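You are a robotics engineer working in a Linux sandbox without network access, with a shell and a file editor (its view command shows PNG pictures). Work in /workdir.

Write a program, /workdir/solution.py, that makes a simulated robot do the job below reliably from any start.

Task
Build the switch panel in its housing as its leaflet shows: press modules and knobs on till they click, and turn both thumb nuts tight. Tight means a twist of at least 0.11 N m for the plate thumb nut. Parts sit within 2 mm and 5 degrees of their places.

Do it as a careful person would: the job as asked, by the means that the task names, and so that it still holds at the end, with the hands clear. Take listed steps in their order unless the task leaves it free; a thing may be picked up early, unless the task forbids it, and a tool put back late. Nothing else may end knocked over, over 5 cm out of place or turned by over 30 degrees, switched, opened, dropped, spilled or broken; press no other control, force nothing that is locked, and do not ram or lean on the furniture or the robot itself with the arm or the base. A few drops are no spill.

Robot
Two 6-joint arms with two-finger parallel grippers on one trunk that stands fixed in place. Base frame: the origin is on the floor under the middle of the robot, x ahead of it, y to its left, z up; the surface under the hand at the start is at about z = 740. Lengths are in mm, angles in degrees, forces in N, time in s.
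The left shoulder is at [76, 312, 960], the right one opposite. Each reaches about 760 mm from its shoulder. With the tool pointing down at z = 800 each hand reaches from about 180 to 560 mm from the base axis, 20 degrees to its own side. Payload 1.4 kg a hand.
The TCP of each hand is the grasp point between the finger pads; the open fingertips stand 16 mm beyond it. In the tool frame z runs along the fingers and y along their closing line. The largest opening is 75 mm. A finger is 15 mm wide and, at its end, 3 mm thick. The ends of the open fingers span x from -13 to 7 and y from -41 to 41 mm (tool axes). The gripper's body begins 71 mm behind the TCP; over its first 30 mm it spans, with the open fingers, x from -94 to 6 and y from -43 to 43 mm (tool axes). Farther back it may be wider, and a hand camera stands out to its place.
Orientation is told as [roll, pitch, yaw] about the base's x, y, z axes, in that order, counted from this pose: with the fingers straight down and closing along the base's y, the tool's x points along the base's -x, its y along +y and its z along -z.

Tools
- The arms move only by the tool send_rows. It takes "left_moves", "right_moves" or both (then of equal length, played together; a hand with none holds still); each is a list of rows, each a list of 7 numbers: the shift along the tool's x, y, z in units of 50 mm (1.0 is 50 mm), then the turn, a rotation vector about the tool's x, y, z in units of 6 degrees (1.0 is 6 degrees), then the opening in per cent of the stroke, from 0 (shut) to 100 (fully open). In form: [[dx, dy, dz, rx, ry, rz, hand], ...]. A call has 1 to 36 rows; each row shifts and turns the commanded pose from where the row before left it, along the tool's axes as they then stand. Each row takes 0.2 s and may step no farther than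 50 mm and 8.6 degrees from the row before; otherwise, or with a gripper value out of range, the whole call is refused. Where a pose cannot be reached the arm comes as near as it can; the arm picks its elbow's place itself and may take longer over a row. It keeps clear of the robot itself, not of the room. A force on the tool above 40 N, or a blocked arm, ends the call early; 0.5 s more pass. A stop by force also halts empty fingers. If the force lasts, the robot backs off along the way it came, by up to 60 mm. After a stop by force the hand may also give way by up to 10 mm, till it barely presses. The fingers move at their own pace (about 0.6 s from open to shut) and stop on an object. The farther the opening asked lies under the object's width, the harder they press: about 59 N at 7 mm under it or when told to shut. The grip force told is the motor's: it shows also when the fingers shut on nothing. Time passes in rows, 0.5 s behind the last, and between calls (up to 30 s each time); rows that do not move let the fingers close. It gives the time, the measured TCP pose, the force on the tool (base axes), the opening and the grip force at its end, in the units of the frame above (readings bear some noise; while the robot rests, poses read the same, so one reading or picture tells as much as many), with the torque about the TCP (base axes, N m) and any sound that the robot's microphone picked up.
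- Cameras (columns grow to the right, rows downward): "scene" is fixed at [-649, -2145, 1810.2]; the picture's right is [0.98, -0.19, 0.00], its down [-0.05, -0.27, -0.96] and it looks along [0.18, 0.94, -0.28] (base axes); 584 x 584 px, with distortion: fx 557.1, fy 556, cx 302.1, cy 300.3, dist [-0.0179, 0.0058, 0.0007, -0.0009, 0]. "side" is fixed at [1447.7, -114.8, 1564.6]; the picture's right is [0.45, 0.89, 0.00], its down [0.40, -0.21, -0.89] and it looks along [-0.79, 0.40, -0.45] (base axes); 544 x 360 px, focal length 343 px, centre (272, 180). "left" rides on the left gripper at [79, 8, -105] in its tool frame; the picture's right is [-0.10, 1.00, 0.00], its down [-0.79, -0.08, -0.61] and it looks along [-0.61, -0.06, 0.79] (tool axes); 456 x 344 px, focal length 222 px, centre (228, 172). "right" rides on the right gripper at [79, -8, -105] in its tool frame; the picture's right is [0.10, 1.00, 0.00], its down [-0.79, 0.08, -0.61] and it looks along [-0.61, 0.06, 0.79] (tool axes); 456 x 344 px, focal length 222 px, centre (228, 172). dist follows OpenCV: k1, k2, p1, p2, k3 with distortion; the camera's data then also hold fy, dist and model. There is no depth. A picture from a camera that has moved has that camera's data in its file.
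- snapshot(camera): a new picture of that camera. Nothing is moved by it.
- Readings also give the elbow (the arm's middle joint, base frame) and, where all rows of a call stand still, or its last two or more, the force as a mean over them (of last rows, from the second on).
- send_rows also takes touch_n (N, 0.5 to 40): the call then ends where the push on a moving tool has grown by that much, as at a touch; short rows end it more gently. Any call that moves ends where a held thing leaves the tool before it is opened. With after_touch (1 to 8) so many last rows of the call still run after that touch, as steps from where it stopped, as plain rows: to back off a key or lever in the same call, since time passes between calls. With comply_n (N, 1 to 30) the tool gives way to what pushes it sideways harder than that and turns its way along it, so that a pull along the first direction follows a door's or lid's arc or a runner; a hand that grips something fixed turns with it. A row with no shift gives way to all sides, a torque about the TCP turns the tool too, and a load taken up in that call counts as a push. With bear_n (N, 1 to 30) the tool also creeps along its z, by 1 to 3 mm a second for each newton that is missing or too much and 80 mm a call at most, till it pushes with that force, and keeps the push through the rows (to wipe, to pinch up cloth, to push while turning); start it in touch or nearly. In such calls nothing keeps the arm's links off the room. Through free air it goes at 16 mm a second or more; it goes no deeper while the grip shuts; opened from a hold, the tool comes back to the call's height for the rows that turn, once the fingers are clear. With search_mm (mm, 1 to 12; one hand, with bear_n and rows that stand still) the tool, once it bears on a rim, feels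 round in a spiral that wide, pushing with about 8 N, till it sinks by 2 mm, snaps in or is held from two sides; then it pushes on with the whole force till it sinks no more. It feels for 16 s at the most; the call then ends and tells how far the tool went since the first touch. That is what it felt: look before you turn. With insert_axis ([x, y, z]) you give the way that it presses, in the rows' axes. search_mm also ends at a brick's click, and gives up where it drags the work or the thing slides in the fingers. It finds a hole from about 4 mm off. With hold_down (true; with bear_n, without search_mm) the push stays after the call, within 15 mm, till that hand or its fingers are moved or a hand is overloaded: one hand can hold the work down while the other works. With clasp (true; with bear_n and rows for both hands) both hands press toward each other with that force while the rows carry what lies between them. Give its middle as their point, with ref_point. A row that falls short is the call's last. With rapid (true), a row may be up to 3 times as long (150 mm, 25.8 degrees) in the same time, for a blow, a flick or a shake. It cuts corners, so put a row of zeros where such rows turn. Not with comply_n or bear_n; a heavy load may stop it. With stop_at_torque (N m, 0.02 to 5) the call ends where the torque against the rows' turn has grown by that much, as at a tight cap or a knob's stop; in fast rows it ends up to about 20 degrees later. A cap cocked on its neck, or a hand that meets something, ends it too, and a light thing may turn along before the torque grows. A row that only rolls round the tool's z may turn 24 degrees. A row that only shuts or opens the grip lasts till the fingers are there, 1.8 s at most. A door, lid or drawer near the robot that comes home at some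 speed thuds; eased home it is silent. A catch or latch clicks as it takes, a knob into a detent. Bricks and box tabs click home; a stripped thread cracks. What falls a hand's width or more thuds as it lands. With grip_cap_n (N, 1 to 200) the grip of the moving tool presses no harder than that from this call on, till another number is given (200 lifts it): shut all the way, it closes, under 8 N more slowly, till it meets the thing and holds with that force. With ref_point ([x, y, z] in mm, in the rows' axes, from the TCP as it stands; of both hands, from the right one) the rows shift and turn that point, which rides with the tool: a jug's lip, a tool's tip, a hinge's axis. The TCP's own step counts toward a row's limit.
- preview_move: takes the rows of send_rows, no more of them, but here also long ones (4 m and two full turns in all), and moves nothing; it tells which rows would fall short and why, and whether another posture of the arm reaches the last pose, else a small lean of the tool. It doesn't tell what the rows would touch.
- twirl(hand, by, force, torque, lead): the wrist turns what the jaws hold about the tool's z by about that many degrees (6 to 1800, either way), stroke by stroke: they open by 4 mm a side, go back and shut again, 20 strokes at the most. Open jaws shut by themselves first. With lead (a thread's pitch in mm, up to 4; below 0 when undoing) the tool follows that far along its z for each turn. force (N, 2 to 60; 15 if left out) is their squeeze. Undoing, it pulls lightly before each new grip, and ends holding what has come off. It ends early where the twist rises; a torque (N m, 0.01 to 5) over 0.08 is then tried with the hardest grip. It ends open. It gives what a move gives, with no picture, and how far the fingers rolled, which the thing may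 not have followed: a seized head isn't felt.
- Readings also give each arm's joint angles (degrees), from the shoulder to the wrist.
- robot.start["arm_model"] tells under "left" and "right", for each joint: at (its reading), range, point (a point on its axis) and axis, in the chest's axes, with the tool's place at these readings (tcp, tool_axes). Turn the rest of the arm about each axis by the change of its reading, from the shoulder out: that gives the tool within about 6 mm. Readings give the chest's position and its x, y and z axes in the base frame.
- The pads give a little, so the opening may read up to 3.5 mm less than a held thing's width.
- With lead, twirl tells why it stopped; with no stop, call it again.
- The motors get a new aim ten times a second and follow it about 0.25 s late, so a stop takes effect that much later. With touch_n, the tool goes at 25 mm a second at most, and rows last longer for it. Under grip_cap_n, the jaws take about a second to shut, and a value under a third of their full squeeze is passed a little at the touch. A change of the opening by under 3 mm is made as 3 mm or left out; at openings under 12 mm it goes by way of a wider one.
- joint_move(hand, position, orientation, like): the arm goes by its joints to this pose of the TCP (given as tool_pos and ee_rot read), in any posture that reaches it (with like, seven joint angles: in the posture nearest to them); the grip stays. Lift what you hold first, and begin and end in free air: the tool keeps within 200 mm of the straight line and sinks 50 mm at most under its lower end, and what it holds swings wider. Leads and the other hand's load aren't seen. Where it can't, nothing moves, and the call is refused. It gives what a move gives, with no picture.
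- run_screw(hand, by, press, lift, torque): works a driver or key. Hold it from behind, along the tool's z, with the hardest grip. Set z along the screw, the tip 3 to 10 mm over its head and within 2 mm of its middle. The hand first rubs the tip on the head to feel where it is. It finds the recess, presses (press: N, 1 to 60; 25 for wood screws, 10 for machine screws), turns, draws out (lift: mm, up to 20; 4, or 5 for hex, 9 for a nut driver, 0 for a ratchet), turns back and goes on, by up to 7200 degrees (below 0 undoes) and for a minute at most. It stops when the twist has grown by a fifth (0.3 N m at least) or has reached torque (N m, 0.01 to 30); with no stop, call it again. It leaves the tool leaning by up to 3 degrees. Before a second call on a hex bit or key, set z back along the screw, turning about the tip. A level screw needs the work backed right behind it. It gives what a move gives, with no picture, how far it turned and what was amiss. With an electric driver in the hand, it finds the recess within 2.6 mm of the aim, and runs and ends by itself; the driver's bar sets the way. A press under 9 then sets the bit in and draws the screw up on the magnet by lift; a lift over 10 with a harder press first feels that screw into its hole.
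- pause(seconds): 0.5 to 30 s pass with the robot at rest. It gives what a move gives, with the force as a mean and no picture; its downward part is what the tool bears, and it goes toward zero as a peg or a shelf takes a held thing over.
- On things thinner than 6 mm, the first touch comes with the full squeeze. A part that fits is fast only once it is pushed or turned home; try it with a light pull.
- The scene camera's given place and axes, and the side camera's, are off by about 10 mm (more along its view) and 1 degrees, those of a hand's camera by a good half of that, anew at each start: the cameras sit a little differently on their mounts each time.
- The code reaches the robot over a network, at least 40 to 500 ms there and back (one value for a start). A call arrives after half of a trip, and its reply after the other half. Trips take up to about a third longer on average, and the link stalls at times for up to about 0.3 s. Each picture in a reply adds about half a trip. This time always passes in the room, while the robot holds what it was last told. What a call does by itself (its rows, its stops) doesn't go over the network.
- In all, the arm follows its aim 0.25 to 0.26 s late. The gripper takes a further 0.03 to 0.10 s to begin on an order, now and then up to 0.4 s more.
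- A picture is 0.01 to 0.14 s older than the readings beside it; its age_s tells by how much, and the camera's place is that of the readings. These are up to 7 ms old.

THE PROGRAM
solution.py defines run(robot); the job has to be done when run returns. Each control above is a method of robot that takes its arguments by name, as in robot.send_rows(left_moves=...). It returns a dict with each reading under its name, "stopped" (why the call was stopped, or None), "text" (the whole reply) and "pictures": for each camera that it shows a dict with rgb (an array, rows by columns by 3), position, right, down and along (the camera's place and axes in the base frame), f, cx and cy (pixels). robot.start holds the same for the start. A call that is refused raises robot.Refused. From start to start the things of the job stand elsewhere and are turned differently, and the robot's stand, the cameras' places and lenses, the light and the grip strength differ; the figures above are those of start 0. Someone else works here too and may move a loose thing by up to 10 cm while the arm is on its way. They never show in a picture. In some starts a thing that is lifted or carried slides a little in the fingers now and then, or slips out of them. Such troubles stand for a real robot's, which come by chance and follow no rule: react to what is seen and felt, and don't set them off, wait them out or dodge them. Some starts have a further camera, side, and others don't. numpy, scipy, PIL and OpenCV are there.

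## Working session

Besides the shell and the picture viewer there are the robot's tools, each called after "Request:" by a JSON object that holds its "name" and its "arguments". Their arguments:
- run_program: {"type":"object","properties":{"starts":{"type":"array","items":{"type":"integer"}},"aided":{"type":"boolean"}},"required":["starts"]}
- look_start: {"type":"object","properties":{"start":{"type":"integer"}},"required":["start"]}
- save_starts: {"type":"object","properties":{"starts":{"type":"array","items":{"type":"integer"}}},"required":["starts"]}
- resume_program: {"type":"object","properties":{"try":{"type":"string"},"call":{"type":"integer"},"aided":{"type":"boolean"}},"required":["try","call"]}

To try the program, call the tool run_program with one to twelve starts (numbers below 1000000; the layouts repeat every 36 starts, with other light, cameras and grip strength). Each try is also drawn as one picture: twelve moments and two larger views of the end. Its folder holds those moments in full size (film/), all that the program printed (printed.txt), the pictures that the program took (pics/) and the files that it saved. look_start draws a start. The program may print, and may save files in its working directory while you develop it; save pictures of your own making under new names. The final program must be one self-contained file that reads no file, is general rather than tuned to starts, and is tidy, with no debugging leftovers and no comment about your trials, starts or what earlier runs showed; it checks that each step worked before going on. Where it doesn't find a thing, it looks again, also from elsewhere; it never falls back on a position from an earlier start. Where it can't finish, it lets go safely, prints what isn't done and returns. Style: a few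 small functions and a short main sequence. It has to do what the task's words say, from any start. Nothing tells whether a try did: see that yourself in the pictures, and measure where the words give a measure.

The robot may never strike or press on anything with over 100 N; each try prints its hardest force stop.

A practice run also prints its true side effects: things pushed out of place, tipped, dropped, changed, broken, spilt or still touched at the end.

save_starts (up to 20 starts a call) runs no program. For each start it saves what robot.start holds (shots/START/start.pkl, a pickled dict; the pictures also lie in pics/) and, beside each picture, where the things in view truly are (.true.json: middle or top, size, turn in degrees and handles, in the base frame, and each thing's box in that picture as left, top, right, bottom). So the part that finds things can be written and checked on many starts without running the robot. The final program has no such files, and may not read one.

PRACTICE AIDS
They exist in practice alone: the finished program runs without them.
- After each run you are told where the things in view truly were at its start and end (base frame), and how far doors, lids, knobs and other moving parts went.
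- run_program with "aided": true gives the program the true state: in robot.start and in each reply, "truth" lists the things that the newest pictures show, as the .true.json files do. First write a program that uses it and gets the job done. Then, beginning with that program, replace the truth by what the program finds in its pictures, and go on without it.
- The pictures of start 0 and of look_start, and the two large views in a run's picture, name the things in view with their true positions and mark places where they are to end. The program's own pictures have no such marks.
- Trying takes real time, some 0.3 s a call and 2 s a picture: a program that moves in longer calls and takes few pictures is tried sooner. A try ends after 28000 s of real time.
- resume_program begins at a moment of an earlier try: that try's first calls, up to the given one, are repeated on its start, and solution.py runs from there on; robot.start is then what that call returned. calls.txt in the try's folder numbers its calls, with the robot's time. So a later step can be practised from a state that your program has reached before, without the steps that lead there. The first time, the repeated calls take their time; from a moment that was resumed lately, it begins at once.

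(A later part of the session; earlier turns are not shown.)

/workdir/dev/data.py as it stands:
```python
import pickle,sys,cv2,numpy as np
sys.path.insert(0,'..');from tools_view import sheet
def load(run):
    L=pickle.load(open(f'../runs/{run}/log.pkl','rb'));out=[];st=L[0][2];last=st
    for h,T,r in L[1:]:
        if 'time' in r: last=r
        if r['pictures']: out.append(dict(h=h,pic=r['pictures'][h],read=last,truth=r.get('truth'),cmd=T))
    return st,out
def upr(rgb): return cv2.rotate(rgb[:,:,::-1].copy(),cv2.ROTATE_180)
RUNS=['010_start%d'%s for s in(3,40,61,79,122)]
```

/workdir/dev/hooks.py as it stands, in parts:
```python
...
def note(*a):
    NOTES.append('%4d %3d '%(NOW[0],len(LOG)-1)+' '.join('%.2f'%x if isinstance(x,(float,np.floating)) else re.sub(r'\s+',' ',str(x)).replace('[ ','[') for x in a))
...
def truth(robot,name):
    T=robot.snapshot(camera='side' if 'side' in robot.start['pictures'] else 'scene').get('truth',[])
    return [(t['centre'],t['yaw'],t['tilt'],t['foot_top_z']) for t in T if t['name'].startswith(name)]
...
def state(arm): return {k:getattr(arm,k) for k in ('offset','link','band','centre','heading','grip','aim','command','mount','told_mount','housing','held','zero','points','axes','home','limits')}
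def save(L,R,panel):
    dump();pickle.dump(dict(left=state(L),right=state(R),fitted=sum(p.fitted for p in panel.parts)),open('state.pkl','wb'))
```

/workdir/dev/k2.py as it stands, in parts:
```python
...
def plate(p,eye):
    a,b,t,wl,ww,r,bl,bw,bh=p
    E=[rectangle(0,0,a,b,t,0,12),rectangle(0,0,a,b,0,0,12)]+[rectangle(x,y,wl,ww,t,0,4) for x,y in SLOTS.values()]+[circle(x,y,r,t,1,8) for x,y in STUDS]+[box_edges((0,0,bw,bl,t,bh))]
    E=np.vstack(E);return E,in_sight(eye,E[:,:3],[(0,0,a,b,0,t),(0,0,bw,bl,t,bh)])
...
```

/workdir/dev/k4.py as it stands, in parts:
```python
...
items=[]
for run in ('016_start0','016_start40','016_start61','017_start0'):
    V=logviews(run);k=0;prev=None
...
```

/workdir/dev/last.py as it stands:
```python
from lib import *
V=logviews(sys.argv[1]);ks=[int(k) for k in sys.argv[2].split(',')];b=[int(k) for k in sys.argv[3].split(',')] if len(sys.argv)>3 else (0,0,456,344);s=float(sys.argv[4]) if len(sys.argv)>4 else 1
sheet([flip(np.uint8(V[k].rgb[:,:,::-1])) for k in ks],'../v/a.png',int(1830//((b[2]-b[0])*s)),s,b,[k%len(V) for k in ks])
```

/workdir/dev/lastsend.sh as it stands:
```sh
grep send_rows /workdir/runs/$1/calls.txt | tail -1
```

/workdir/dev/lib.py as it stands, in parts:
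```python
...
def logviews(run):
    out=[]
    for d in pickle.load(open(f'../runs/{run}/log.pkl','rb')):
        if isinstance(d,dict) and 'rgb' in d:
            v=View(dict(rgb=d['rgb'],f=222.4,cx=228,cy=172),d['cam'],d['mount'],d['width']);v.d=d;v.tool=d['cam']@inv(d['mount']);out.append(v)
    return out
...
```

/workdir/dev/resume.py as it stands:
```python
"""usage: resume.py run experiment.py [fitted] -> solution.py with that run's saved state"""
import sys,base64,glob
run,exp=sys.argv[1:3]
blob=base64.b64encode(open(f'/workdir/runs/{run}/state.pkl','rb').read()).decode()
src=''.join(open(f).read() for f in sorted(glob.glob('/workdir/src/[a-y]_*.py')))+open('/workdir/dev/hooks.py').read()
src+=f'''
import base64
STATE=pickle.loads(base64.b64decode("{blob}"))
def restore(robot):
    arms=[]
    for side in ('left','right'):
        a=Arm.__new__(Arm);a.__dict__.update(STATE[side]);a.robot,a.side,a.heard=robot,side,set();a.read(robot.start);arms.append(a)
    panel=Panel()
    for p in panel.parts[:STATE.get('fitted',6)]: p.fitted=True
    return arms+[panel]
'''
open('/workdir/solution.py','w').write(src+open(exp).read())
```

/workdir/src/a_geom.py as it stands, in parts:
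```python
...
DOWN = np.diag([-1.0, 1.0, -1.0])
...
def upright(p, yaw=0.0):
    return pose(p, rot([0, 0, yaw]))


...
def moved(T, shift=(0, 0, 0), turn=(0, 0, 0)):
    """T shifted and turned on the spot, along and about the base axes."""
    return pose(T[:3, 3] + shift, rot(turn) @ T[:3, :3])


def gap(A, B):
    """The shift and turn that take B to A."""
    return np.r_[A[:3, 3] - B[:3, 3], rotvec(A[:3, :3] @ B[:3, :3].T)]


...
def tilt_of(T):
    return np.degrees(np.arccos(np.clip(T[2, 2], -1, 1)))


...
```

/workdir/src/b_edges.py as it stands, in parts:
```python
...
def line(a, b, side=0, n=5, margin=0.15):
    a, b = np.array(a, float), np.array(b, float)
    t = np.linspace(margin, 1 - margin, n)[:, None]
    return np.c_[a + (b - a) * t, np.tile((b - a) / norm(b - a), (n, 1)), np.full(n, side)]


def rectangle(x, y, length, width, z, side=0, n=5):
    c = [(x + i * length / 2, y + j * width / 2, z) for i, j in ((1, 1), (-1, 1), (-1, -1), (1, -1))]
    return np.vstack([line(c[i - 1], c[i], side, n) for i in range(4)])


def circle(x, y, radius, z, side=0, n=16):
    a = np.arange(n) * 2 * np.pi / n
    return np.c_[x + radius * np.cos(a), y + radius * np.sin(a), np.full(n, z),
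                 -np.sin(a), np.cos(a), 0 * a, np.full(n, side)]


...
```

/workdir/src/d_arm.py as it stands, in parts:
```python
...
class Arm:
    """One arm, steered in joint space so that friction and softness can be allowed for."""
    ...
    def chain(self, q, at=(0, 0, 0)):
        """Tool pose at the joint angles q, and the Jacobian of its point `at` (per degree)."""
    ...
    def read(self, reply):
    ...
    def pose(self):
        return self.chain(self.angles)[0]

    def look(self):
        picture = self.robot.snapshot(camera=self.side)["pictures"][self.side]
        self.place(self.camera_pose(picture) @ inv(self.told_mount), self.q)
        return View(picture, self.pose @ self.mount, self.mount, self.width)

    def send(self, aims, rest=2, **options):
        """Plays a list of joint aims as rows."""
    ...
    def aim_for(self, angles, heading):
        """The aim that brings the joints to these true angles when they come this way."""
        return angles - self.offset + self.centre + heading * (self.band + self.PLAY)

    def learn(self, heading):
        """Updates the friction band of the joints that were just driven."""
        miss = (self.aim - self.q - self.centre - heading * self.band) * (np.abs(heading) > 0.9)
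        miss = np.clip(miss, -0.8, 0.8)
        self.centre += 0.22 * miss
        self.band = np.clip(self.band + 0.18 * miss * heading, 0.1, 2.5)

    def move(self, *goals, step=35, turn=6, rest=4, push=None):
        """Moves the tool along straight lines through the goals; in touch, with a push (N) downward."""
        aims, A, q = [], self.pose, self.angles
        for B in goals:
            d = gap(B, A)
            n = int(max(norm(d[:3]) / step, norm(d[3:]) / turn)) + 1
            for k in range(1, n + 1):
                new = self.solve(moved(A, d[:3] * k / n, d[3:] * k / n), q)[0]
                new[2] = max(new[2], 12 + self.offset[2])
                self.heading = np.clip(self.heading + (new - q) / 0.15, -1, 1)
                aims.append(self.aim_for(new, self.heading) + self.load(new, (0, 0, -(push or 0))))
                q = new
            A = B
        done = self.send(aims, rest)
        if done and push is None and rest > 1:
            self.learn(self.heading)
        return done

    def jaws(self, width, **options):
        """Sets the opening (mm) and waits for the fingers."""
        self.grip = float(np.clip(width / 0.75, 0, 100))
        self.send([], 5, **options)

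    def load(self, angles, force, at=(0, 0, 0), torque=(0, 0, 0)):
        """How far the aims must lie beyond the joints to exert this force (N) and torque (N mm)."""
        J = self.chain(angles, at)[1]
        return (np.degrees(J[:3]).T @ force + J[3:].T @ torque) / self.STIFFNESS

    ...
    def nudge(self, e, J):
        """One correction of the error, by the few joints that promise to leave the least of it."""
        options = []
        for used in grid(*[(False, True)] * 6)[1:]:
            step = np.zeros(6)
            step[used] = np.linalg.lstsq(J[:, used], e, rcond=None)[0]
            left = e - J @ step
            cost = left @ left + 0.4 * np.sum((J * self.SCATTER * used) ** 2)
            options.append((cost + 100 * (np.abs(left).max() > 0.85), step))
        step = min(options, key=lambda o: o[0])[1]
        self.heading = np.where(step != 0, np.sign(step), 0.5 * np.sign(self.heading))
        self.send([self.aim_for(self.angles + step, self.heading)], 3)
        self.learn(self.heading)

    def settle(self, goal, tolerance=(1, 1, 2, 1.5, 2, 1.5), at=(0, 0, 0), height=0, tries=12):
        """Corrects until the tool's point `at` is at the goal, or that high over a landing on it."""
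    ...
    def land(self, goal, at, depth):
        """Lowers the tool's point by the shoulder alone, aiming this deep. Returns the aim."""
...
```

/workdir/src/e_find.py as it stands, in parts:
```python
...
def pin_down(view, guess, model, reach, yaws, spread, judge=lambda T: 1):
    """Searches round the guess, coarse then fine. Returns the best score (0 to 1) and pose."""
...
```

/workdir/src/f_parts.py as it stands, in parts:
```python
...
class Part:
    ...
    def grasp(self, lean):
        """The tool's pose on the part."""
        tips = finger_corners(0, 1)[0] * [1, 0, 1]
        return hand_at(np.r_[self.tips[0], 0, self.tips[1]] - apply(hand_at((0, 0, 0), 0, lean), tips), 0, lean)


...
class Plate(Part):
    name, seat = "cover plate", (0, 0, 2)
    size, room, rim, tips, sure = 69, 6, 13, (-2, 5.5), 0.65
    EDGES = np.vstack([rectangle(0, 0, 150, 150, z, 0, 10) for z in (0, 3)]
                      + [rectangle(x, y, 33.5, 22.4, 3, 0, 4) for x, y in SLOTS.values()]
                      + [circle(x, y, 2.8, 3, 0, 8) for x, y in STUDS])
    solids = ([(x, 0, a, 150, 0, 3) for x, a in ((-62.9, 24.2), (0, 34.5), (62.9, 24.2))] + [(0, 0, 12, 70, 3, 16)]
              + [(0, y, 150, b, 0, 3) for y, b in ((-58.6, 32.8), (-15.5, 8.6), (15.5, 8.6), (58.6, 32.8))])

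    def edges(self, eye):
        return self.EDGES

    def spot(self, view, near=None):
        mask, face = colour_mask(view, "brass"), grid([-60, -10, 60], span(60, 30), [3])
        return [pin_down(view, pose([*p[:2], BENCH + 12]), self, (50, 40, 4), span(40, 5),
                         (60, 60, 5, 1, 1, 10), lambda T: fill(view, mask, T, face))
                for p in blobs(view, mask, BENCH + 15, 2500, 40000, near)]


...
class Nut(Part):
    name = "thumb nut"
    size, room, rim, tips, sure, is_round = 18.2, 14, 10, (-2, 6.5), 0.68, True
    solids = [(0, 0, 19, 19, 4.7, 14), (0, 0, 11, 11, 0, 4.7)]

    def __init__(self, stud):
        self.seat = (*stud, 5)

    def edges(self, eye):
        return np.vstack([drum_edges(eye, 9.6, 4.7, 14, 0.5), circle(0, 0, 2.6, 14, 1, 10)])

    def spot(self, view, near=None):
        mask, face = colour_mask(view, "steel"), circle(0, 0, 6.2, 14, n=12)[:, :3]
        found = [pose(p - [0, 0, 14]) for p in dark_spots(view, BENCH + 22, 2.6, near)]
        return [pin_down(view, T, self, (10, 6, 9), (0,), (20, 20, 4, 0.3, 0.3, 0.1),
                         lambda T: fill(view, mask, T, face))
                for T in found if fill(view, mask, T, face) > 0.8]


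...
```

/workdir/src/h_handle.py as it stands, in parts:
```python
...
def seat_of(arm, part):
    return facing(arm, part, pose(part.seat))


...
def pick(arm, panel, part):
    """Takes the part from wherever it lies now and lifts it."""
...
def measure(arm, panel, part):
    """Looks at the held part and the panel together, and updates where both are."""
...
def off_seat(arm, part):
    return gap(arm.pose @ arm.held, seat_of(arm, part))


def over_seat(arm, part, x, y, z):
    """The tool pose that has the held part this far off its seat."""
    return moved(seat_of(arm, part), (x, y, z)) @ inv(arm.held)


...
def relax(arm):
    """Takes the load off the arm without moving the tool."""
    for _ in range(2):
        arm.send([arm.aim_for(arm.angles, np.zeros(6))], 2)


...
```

```bash
cd /workdir/dev; cat >> lib.py <<'E'
def logarm(run,side):
    a=Arm.__new__(Arm);a.__dict__.update(pickle.load(open(f'../runs/{run}/state.pkl','rb'))[side]);a.side=side;return a
def sends(run): return pickle.load(open(f'../runs/{run}/sends.pkl','rb'))
E
cat > t.py <<'E'
from lib import *
R=logarm('018_start0','right');V=logviews('018_start0');T0=V[5].tool
for s in sends('018_start0'):
    if 550<s['time']<576: print(s['time'],gap(R.chain(s['q']+R.offset)[0],T0),s['width'],'aim-q',(s['aims'][-1]-s['q']) if s['aims'] else '', s['heading'])
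print(s['band'],s['centre'])
E
python3 t.py
```

```text
551.1 [ 7.92  2.95 20.4   0.83 -2.5  -0.43] 32.4 aim-q [ 0.23  1.34 -0.06 -1.05  0.59  0.55] [ 0.5  1.   0.5 -1.   1.   1. ]
552.5 [ 5.13  4.22 16.76  1.16 -1.66  0.07] 32.4 aim-q [ 0.23  1.18 -0.11  0.23 -0.54  0.3 ] [ 0.5  1.   0.5  1.  -1.   0.5]
553.8 [-0.24  0.29  0.24 -0.03  0.08  0.07] 32.4 aim-q [ 0.09  1.12 -0.55 -0.43  0.27  0.13] [0. 1. 0. 0. 0. 0.]
555.7 [ 0.44 -1.23 -1.41 -0.49 -0.   -0.3 ] 32.4 aim-q [ 0.1   1.17 -0.3  -0.77  0.89  0.05] [0. 1. 0. 0. 1. 0.]
557.2 [-0.15 -0.72 -0.95 -0.35  0.1  -0.09] 32.4 aim-q [ 0.09  0.19 -0.51  0.37 -0.66  0.13] [ 0.   0.5  0.   1.  -1.   0. ]
558.6 [-0.62 -0.29 -1.27 -0.24  0.26 -0.39] 32.4 aim-q [ 0.04  1.31 -0.44 -0.25 -0.17  0.42] [ 0.   1.   0.   0.5 -0.5  1. ]
560.1 [-0.33 -0.4  -1.76 -0.32  0.22 -0.34] 32.4 aim-q [ 0.04  1.3  -0.44 -0.12 -0.22 -0.51] [ 0.   1.   0.   0.5 -0.5 -1. ]
561.6 [-0.33 -0.3  -1.58 -0.34  0.23 -0.04] 32.4 aim-q [ 0.06  0.21 -0.44  0.43 -0.63 -0.49] [ 0.   0.5  0.   1.  -1.  -1. ]
563.1 [ 0.06 -0.83 -1.58 -0.34  0.23 -0.14] 32.4 aim-q [ 0.14  0.19 -0.46  0.62 -0.17 -0.18] [ 0.   0.5  0.   1.  -0.5 -0.5]
564.6 [-0.64  0.02 -1.56 -0.41  0.18  0.01] 32.4 aim-q [-0.03  0.23 -0.52  0.8  -0.26 -0.16] [ 0.   0.5  0.   1.  -0.5 -0.5]
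566.1 [-0.54  0.01 -1.56 -0.41  0.18  0.01] 32.4 aim-q [-0.02  0.18 -0.45  0.88 -0.25 -0.16] [ 0.   0.5  0.   1.  -0.5 -0.5]
567.6 [-0.54  0.01 -1.56 -0.41  0.18  0.01] 32.4 aim-q [-0.02  0.2  -0.48  1.03 -0.25 -0.17] [ 0.   0.5  0.   1.  -0.5 -0.5]
569.1 [-0.14 -0.51 -1.56 -0.41  0.18 -0.09] 32.4 aim-q [ 0.06  0.19 -0.46  1.16 -0.26 -0.18] [ 0.   0.5  0.   1.  -0.5 -0.5]
570.6 [-1.32 -1.41 -1.92 -0.51  0.47 -0.14] 32.4 aim-q [ 0.1   0.26 -0.55  1.03 -0.2  -0.22] [ 0.   0.5  0.   1.  -0.5 -0.5]
572.5 [-1.62 -0.88 -1.91 -0.58  0.42 -0.09] 17.4 aim-q  [ 0.   0.5  0.   1.  -0.5 -0.5]
574.8 [  0.88   0.43 115.66   0.39  -0.84   0.06] 16.5 aim-q [ 0.1  -1.2  -0.68  0.32 -0.03 -0.09] [-0.  -1.  -1.   1.  -0.5 -0.5]
[0.2  2.07 0.67 1.01 0.8  0.48] [ 0.09 -0.81 -0.6   0.06  0.16  0.06]
```

```bash
cd /workdir/dev; cat > f1.py <<'E'
from lib import *
import subprocess
W,Hh=600,330;S=np.full((Hh*3,W*3,3),255,np.uint8)
for r,(run,side) in enumerate((('016_start0','left'),('016_start40','left'),('016_start61','left'))):
    A=logarm(run,side);D=[s for s in sends(run) if s['side']==side and s['aims'] and s['rest']>=3]
    for c,j in enumerate((1,2,3)):
        im=S[r*Hh:(r+1)*Hh,c*W:(c+1)*W];cv2.rectangle(im,(0,0),(W-1,Hh-1),(0,0,0))
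        for g in range(-3,4): cv2.line(im,(0,Hh//2-g*50),(W,Hh//2-g*50),(200,200,200) if g else (0,0,0))
        for s in D:
            e=(s['aims'][-1]-s['q']);dq=(s['q']-s['q0'])[j];h=s['heading'][j]
            if np.abs(e).max()>3.5 or abs(e[3])>1.9 or abs(h)<.9: continue
            x=int((norm(A.chain(s['q'])[0][:2,3]-A.points[0,:2])-200)/500*W)
            col=(0,0,255) if h>0 else (255,0,0);p=(x,int(Hh//2-e[j]*50))
            if abs(dq)<.06: cv2.drawMarker(im,p,col,1,6)
            elif len(s['aims'])>1: cv2.circle(im,p,4,col,1)
            else: cv2.circle(im,p,3,col,-1)
        cv2.putText(im,f'{run} j{j+1}',(5,15),0,.5,(0,0,0))
cv2.imwrite('../v/a.png',S)
E
python3 f1.py
```

```text
(no output)
```

View /workdir/v/a.png

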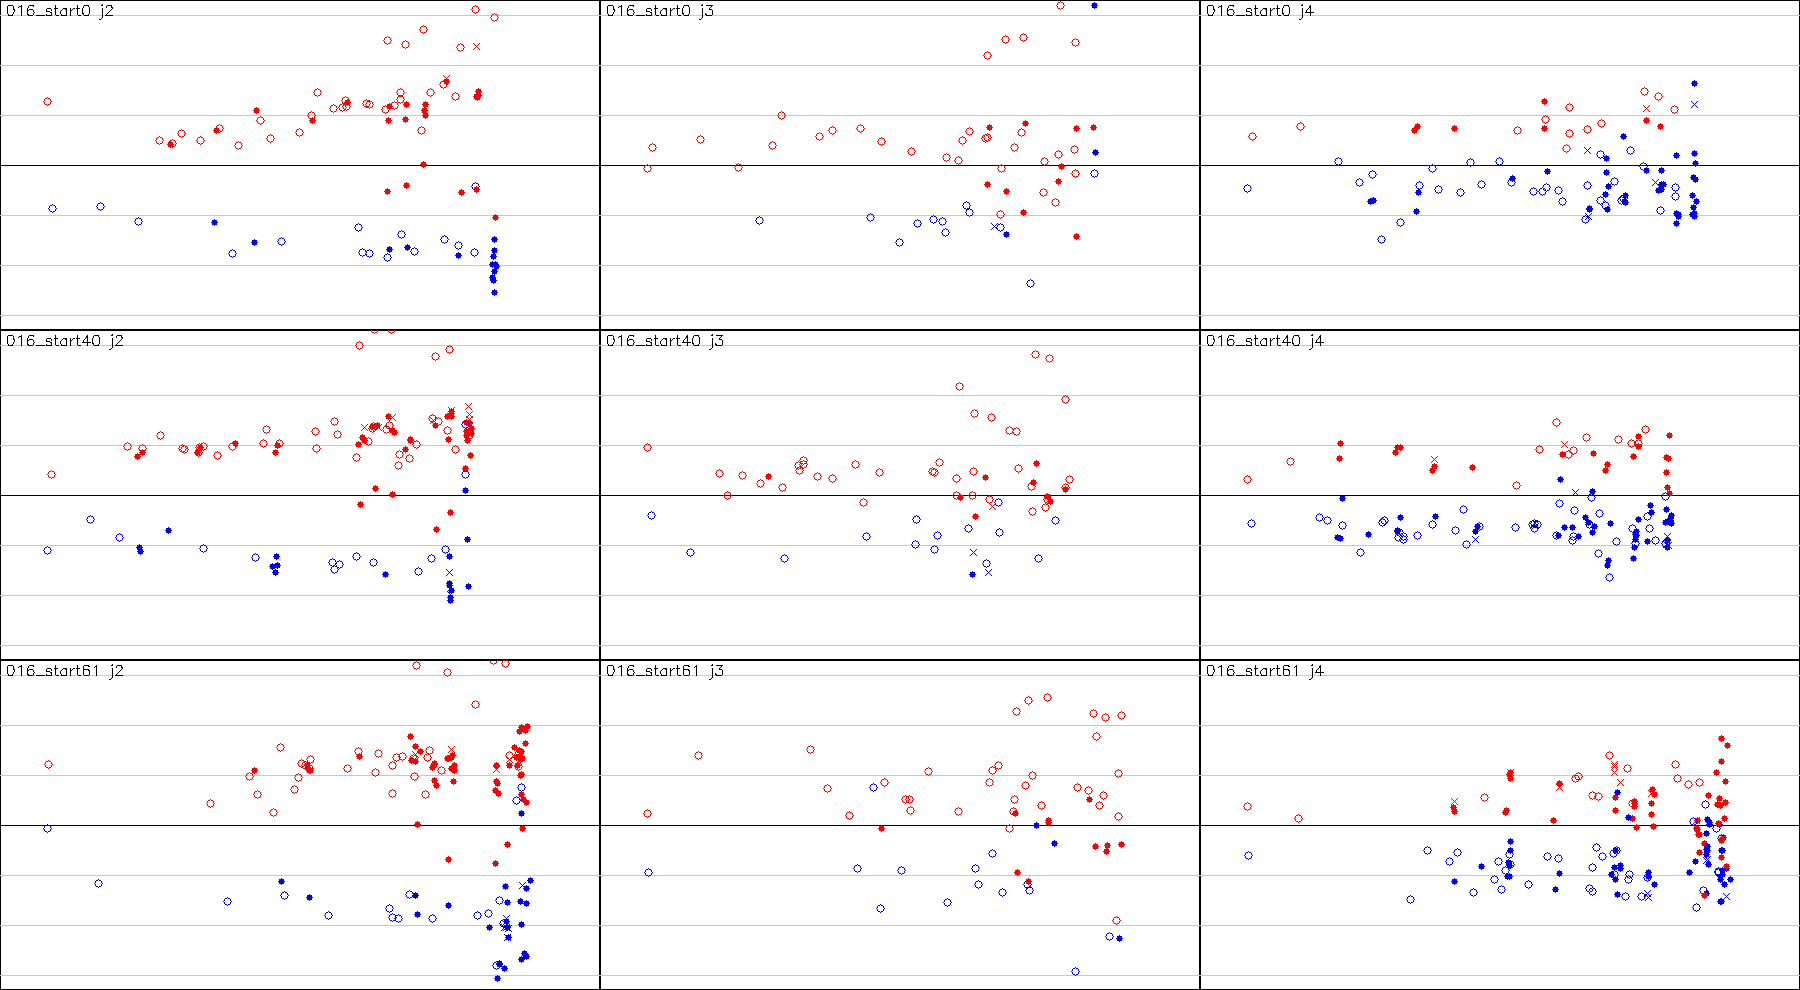

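```bash
cd /workdir && python3 - <<'E'
p='/workdir/src/d_arm.py';s=open(p).read()
s=s.replace('''        return angles - self.offset + self.centre + heading * (self.band + self.PLAY)
''','''        return angles - self.offset + (self.centre + heading * self.band) * self.burden(angles) + heading * self.PLAY

    def burden(self, angles):
        """The factor on each joint's friction: the shoulder's grows with the reach."""
        reach = norm(self.chain(angles)[0][:2, 3] - self.points[0, :2])
        return np.array([1, (reach + 130) / 630, 1, 1, 1, 1])
''')
s=s.replace('''    def learn(self, heading):
        """Updates the friction band of the joints that were just driven."""
        miss = (self.aim - self.q - self.centre - heading * self.band) * (np.abs(heading) > 0.9)
        miss = np.clip(miss, -0.8, 0.8)
        self.centre += 0.22 * miss
        self.band = np.clip(self.band + 0.18 * miss * heading, 0.1, 2.5)
''','''    def learn(self, stuck=0):
        """Updates the friction band of the joints that were just driven."""
        miss = (self.aim - self.q) / self.burden(self.q) - self.centre - self.heading * (self.band - 0.25 * stuck)
        miss = np.clip(miss, -0.8, 0.8) * (np.abs(self.heading) > 0.9)
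        self.centre += 0.22 * miss
        self.band = np.clip(self.band + 0.18 * miss * self.heading, 0.1, 2.5)
''').replace('''            self.learn(self.heading)
        return done''','''            self.learn()
        return done''').replace('''        self.send([self.aim_for(self.angles + step, self.heading)], 3)
        self.learn(self.heading)
''','''        before = self.q
        self.send([self.aim_for(self.angles + step, self.heading)], 3)
        self.learn(np.abs(self.q - before) < 0.25 * np.abs(step))
''')
open(p,'w').write(s)
p='/workdir/src/f_parts.py';s=open(p).read()
s=s.replace('"cover plate", (0, 0, 2)','"cover plate", (0, 0, 1)').replace('69, 6, 13,','69, 6, 13.5,').replace('self.seat = (*stud, 5)','self.seat = (*stud, 4)').replace('18.2, 14, 10,','17.4, 14, 10.4,')
open(p,'w').write(s)
E
cat > dev/e18.py <<'E'
def run(robot):
    L,R,panel=restore(robot);part=panel.nuts[1];panel.plate.fitted=True
    try:
        relax(R);R.jaws(32,grip_cap_n=200);R.held=None;S=seat_of(R,part)
        for a,z,lean in ((-40,0,32),(0,0,32),(0,30,32),(30,0,32),(0,0,42),(0,65,32)):
            G=moved(S@upright((0,0,0),a)@part.grasp(lean),S[:3,0]*-.4*z+(0,0,z+1));R.move(G);R.look('nut')
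        part.fitted=True
        part=panel.knobs[0];pick(R,panel,part);note('lean',tilt_of(R.pose@pose(R=DOWN)),R.width)
        at=R.held[:3,3];d=seat_of(R,part)[:3,0];e=seat_of(R,part)[:3,1]
        R.move(over_seat(R,part,0,0,part.rim+50),over_seat(R,part,0,0,part.rim+16),step=25);measure(R,panel,part)
        R.settle(over_seat(R,part,0,0,part.rim),(1,1,2.5,1,1.5,1),at,6);measure(R,panel,part);held=R.held
        for r,t in ((0,0),(6,0),(4.5,0),(3,0),(1.5,0),(-1.5,0),(-3,0)):
            x,y=(d*r+e*t)[:2];G=over_seat(R,part,x,y,part.rim)
            R.move(moved(G,(0,0,9)),push=0);n=R.settle(G,(0.5,0.4,2.5,1,1.5,1),at,5)
            aim=R.land(G,at,3);q=R.angles;Z=lambda:np.r_[off_seat(R,part)[:3]@d,off_seat(R,part)[:3]@e,off_seat(R,part)[2]]
            a=Z();R.send([aim+R.load(q,(0,0,-2),at)],2);b=Z();R.send([aim],2);c=Z()
            v=R.look('peck');s,H=pin_down(v,R.housing,panel,(3,3,3),(0,),(3,3,3,.5,.5,.5));g=gap(R.pose@held,H@pose(part.seat))[:3]
            note(r,t,n,a,b,c,'seen',np.r_[g@d,g@e,g[2]],truth(robot,'yellow dimmer k'))
    finally: save(L,R,panel)
E
cd dev && python3 resume.py 021_start0 e18.py; sh lastsend.sh 021_start0
```

```text
746 1294.2 s send_rows
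```

Request:
{"name": "resume_program", "arguments": {"try": "021_start0", "call": 746, "aided": true}}

```text
start 0: the program ran to its end; ended at 1429 s after 104 calls; force stops 0; side effects: gs knob3 is still touched; picture: runs/022_start0/film.png
truly, at the start (base frame, mm): brass cover plate middle [590.0, -185.0, 760.0], turned -90.0 degrees; black dimmer module middle [630.0, 231.0, 764.0], turned -81.0 degrees; white switch module middle [404.0, 245.0, 760.0], turned -94.0 degrees; blue dimmer module middle [402.0, 132.0, 764.0], turned -121.0 degrees; red switch module middle [545.0, 242.0, 760.0], turned -122.0 degrees; yellow dimmer module middle [505.0, 175.0, 764.0], turned -99.0 degrees; green switch module middle [471.0, 237.0, 760.0], turned -83.0 degrees; plate thumb nut middle [415.0, -9.0, 755.0], turned -91.0 degrees; plate thumb nut middle [425.0, -58.0, 755.0], turned -94.0 degrees; black dimmer knob middle [425.0, -110.0, 756.0], turned -90.0 degrees; blue dimmer knob middle [425.0, -162.0, 756.0], turned -90.0 degrees; yellow dimmer knob middle [425.0, -214.0, 756.0], turned -90.0 degrees; water pipe leaflet middle [420.0, 696.0, 873.0], turned 180.0 degrees
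truly, at the end (base frame, mm): brass cover plate middle [560.0, 30.0, 792.0], turned -90.0 degrees; black dimmer module middle [594.0, 61.0, 783.0], turned -90.0 degrees; white switch module middle [594.0, 30.0, 779.0], turned -91.0 degrees; blue dimmer module middle [594.0, -1.0, 783.0], turned -90.0 degrees; red switch module middle [526.0, 61.0, 779.0], turned -90.0 degrees; yellow dimmer module middle [526.0, 30.0, 783.0], turned -91.0 degrees; green switch module middle [526.0, -1.0, 779.0], turned -91.0 degrees; plate thumb nut middle [415.0, -9.0, 755.0], turned -91.0 degrees; plate thumb nut middle [560.0, -30.0, 794.0], turned -120.0 degrees; black dimmer knob middle [425.0, -110.0, 756.0], turned -90.0 degrees; blue dimmer knob middle [425.0, -162.0, 756.0], turned -90.0 degrees; yellow dimmer knob middle [526.0, 30.0, 809.0], turned -69.0 degrees; switch panel leaflet middle [795.0, -42.0, 873.0], turned -88.0 degrees; water pipe leaflet middle [420.0, 696.0, 873.0], turned 180.0 degrees
```

```bash
cd /workdir && cut -c6-220 runs/022_start0/notes.txt; cd dev; python3 last.py 022_start0 1,4,-10,-9,-8,-7,-6,-5,-4,-3,-2,-1 185,150,285,250 3
```

```text
  7 spot 65 0.24 [2.5 1. 0.4 0. 0. 0. ]
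  8 spot 30 0.15 [-0.7 -0.7 -0. -0. -0. -0. ]
  8 down 1 [-1. -1.1 -1.5 -0.7 0.9 -0.5]
  9 spot 0 0.17 [0.1 0. -0.1 0. 0. 0. ]
  9 settle 0
  9 shut 22.50
  9 lean 32.74 22.50
 10 measure 0.94 [0.2 -0. -0.2 -0. -0. 0. ] 0.71 [0.1 0.2 -1.4 0.3 -0.1 -0.2] off [-5.5 0.3 19.2 -0.3 0.5 0.5]
 11 measure 0.82 [0.2 0.2 -0.2 -0. -0. -0. ] 0.74 [0.2 1.7 1.2 0.4 -0.3 0.1] off [0.1 -1.7 12.9 0. 0.1 -0.1]
 12 0 0 1 [1.4 0.1 11.9] [1.2 0.1 11.4] [1.6 0.1 11.8] seen [2. 1.3 13.1] [([529.0, 33.0, 816.0], -69.0, 1, [807.0, 824.0])]
 13 6 0 7 [6.5 0.1 11.6] [6.8 0.1 11. ] [7.3 0.1 11.7] seen [8.2 1.3 12.5] [([533.0, 36.0, 815.0], -68.0, 1, [807.0, 824.0])]
 14 4.50 0 4 [6. -0. 11.5] [5.3 -0. 11.3] [5.9 -0. 11.6] seen [6.7 1.5 12.7] [([532.0, 35.0, 815.0], -69.0, 1, [807.0, 824.0])]
 15 3 0 4 [4.2 -0.1 11.9] [3.7 -0.1 11.2] [4. -0.1 11.7] seen [4.9 1.4 12.6] [([531.0, 34.0, 815.0], -68.0, 1, [807.0, 824.0])]
 16 1.50 0 2 [1.8 0.2 11.5] [1.4 0.1 11. ] [1.9 0.1 11.4] seen [2.5 1.5 12.8] [([529.0, 33.0, 815.0], -68.0, 1, [807.0, 824.0])]
 17 -1.50 0 4 [-2.2 -0. 8.7] [-2.7 -0.2 3.2] [-2.3 -0.3 3.7] seen [-1.5 0. 3.7] [([526.0, 30.0, 807.0], -68.0, 1, [798.0, 816.0])]
 18 -3 0 5 [-2.4 0. 12.8] [-2.6 0. 5.1] [-2.4 -0.1 5.4] seen [-1.6 0.2 5.7] [([526.0, 30.0, 809.0], -69.0, 1, [801.0, 818.0])]
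```

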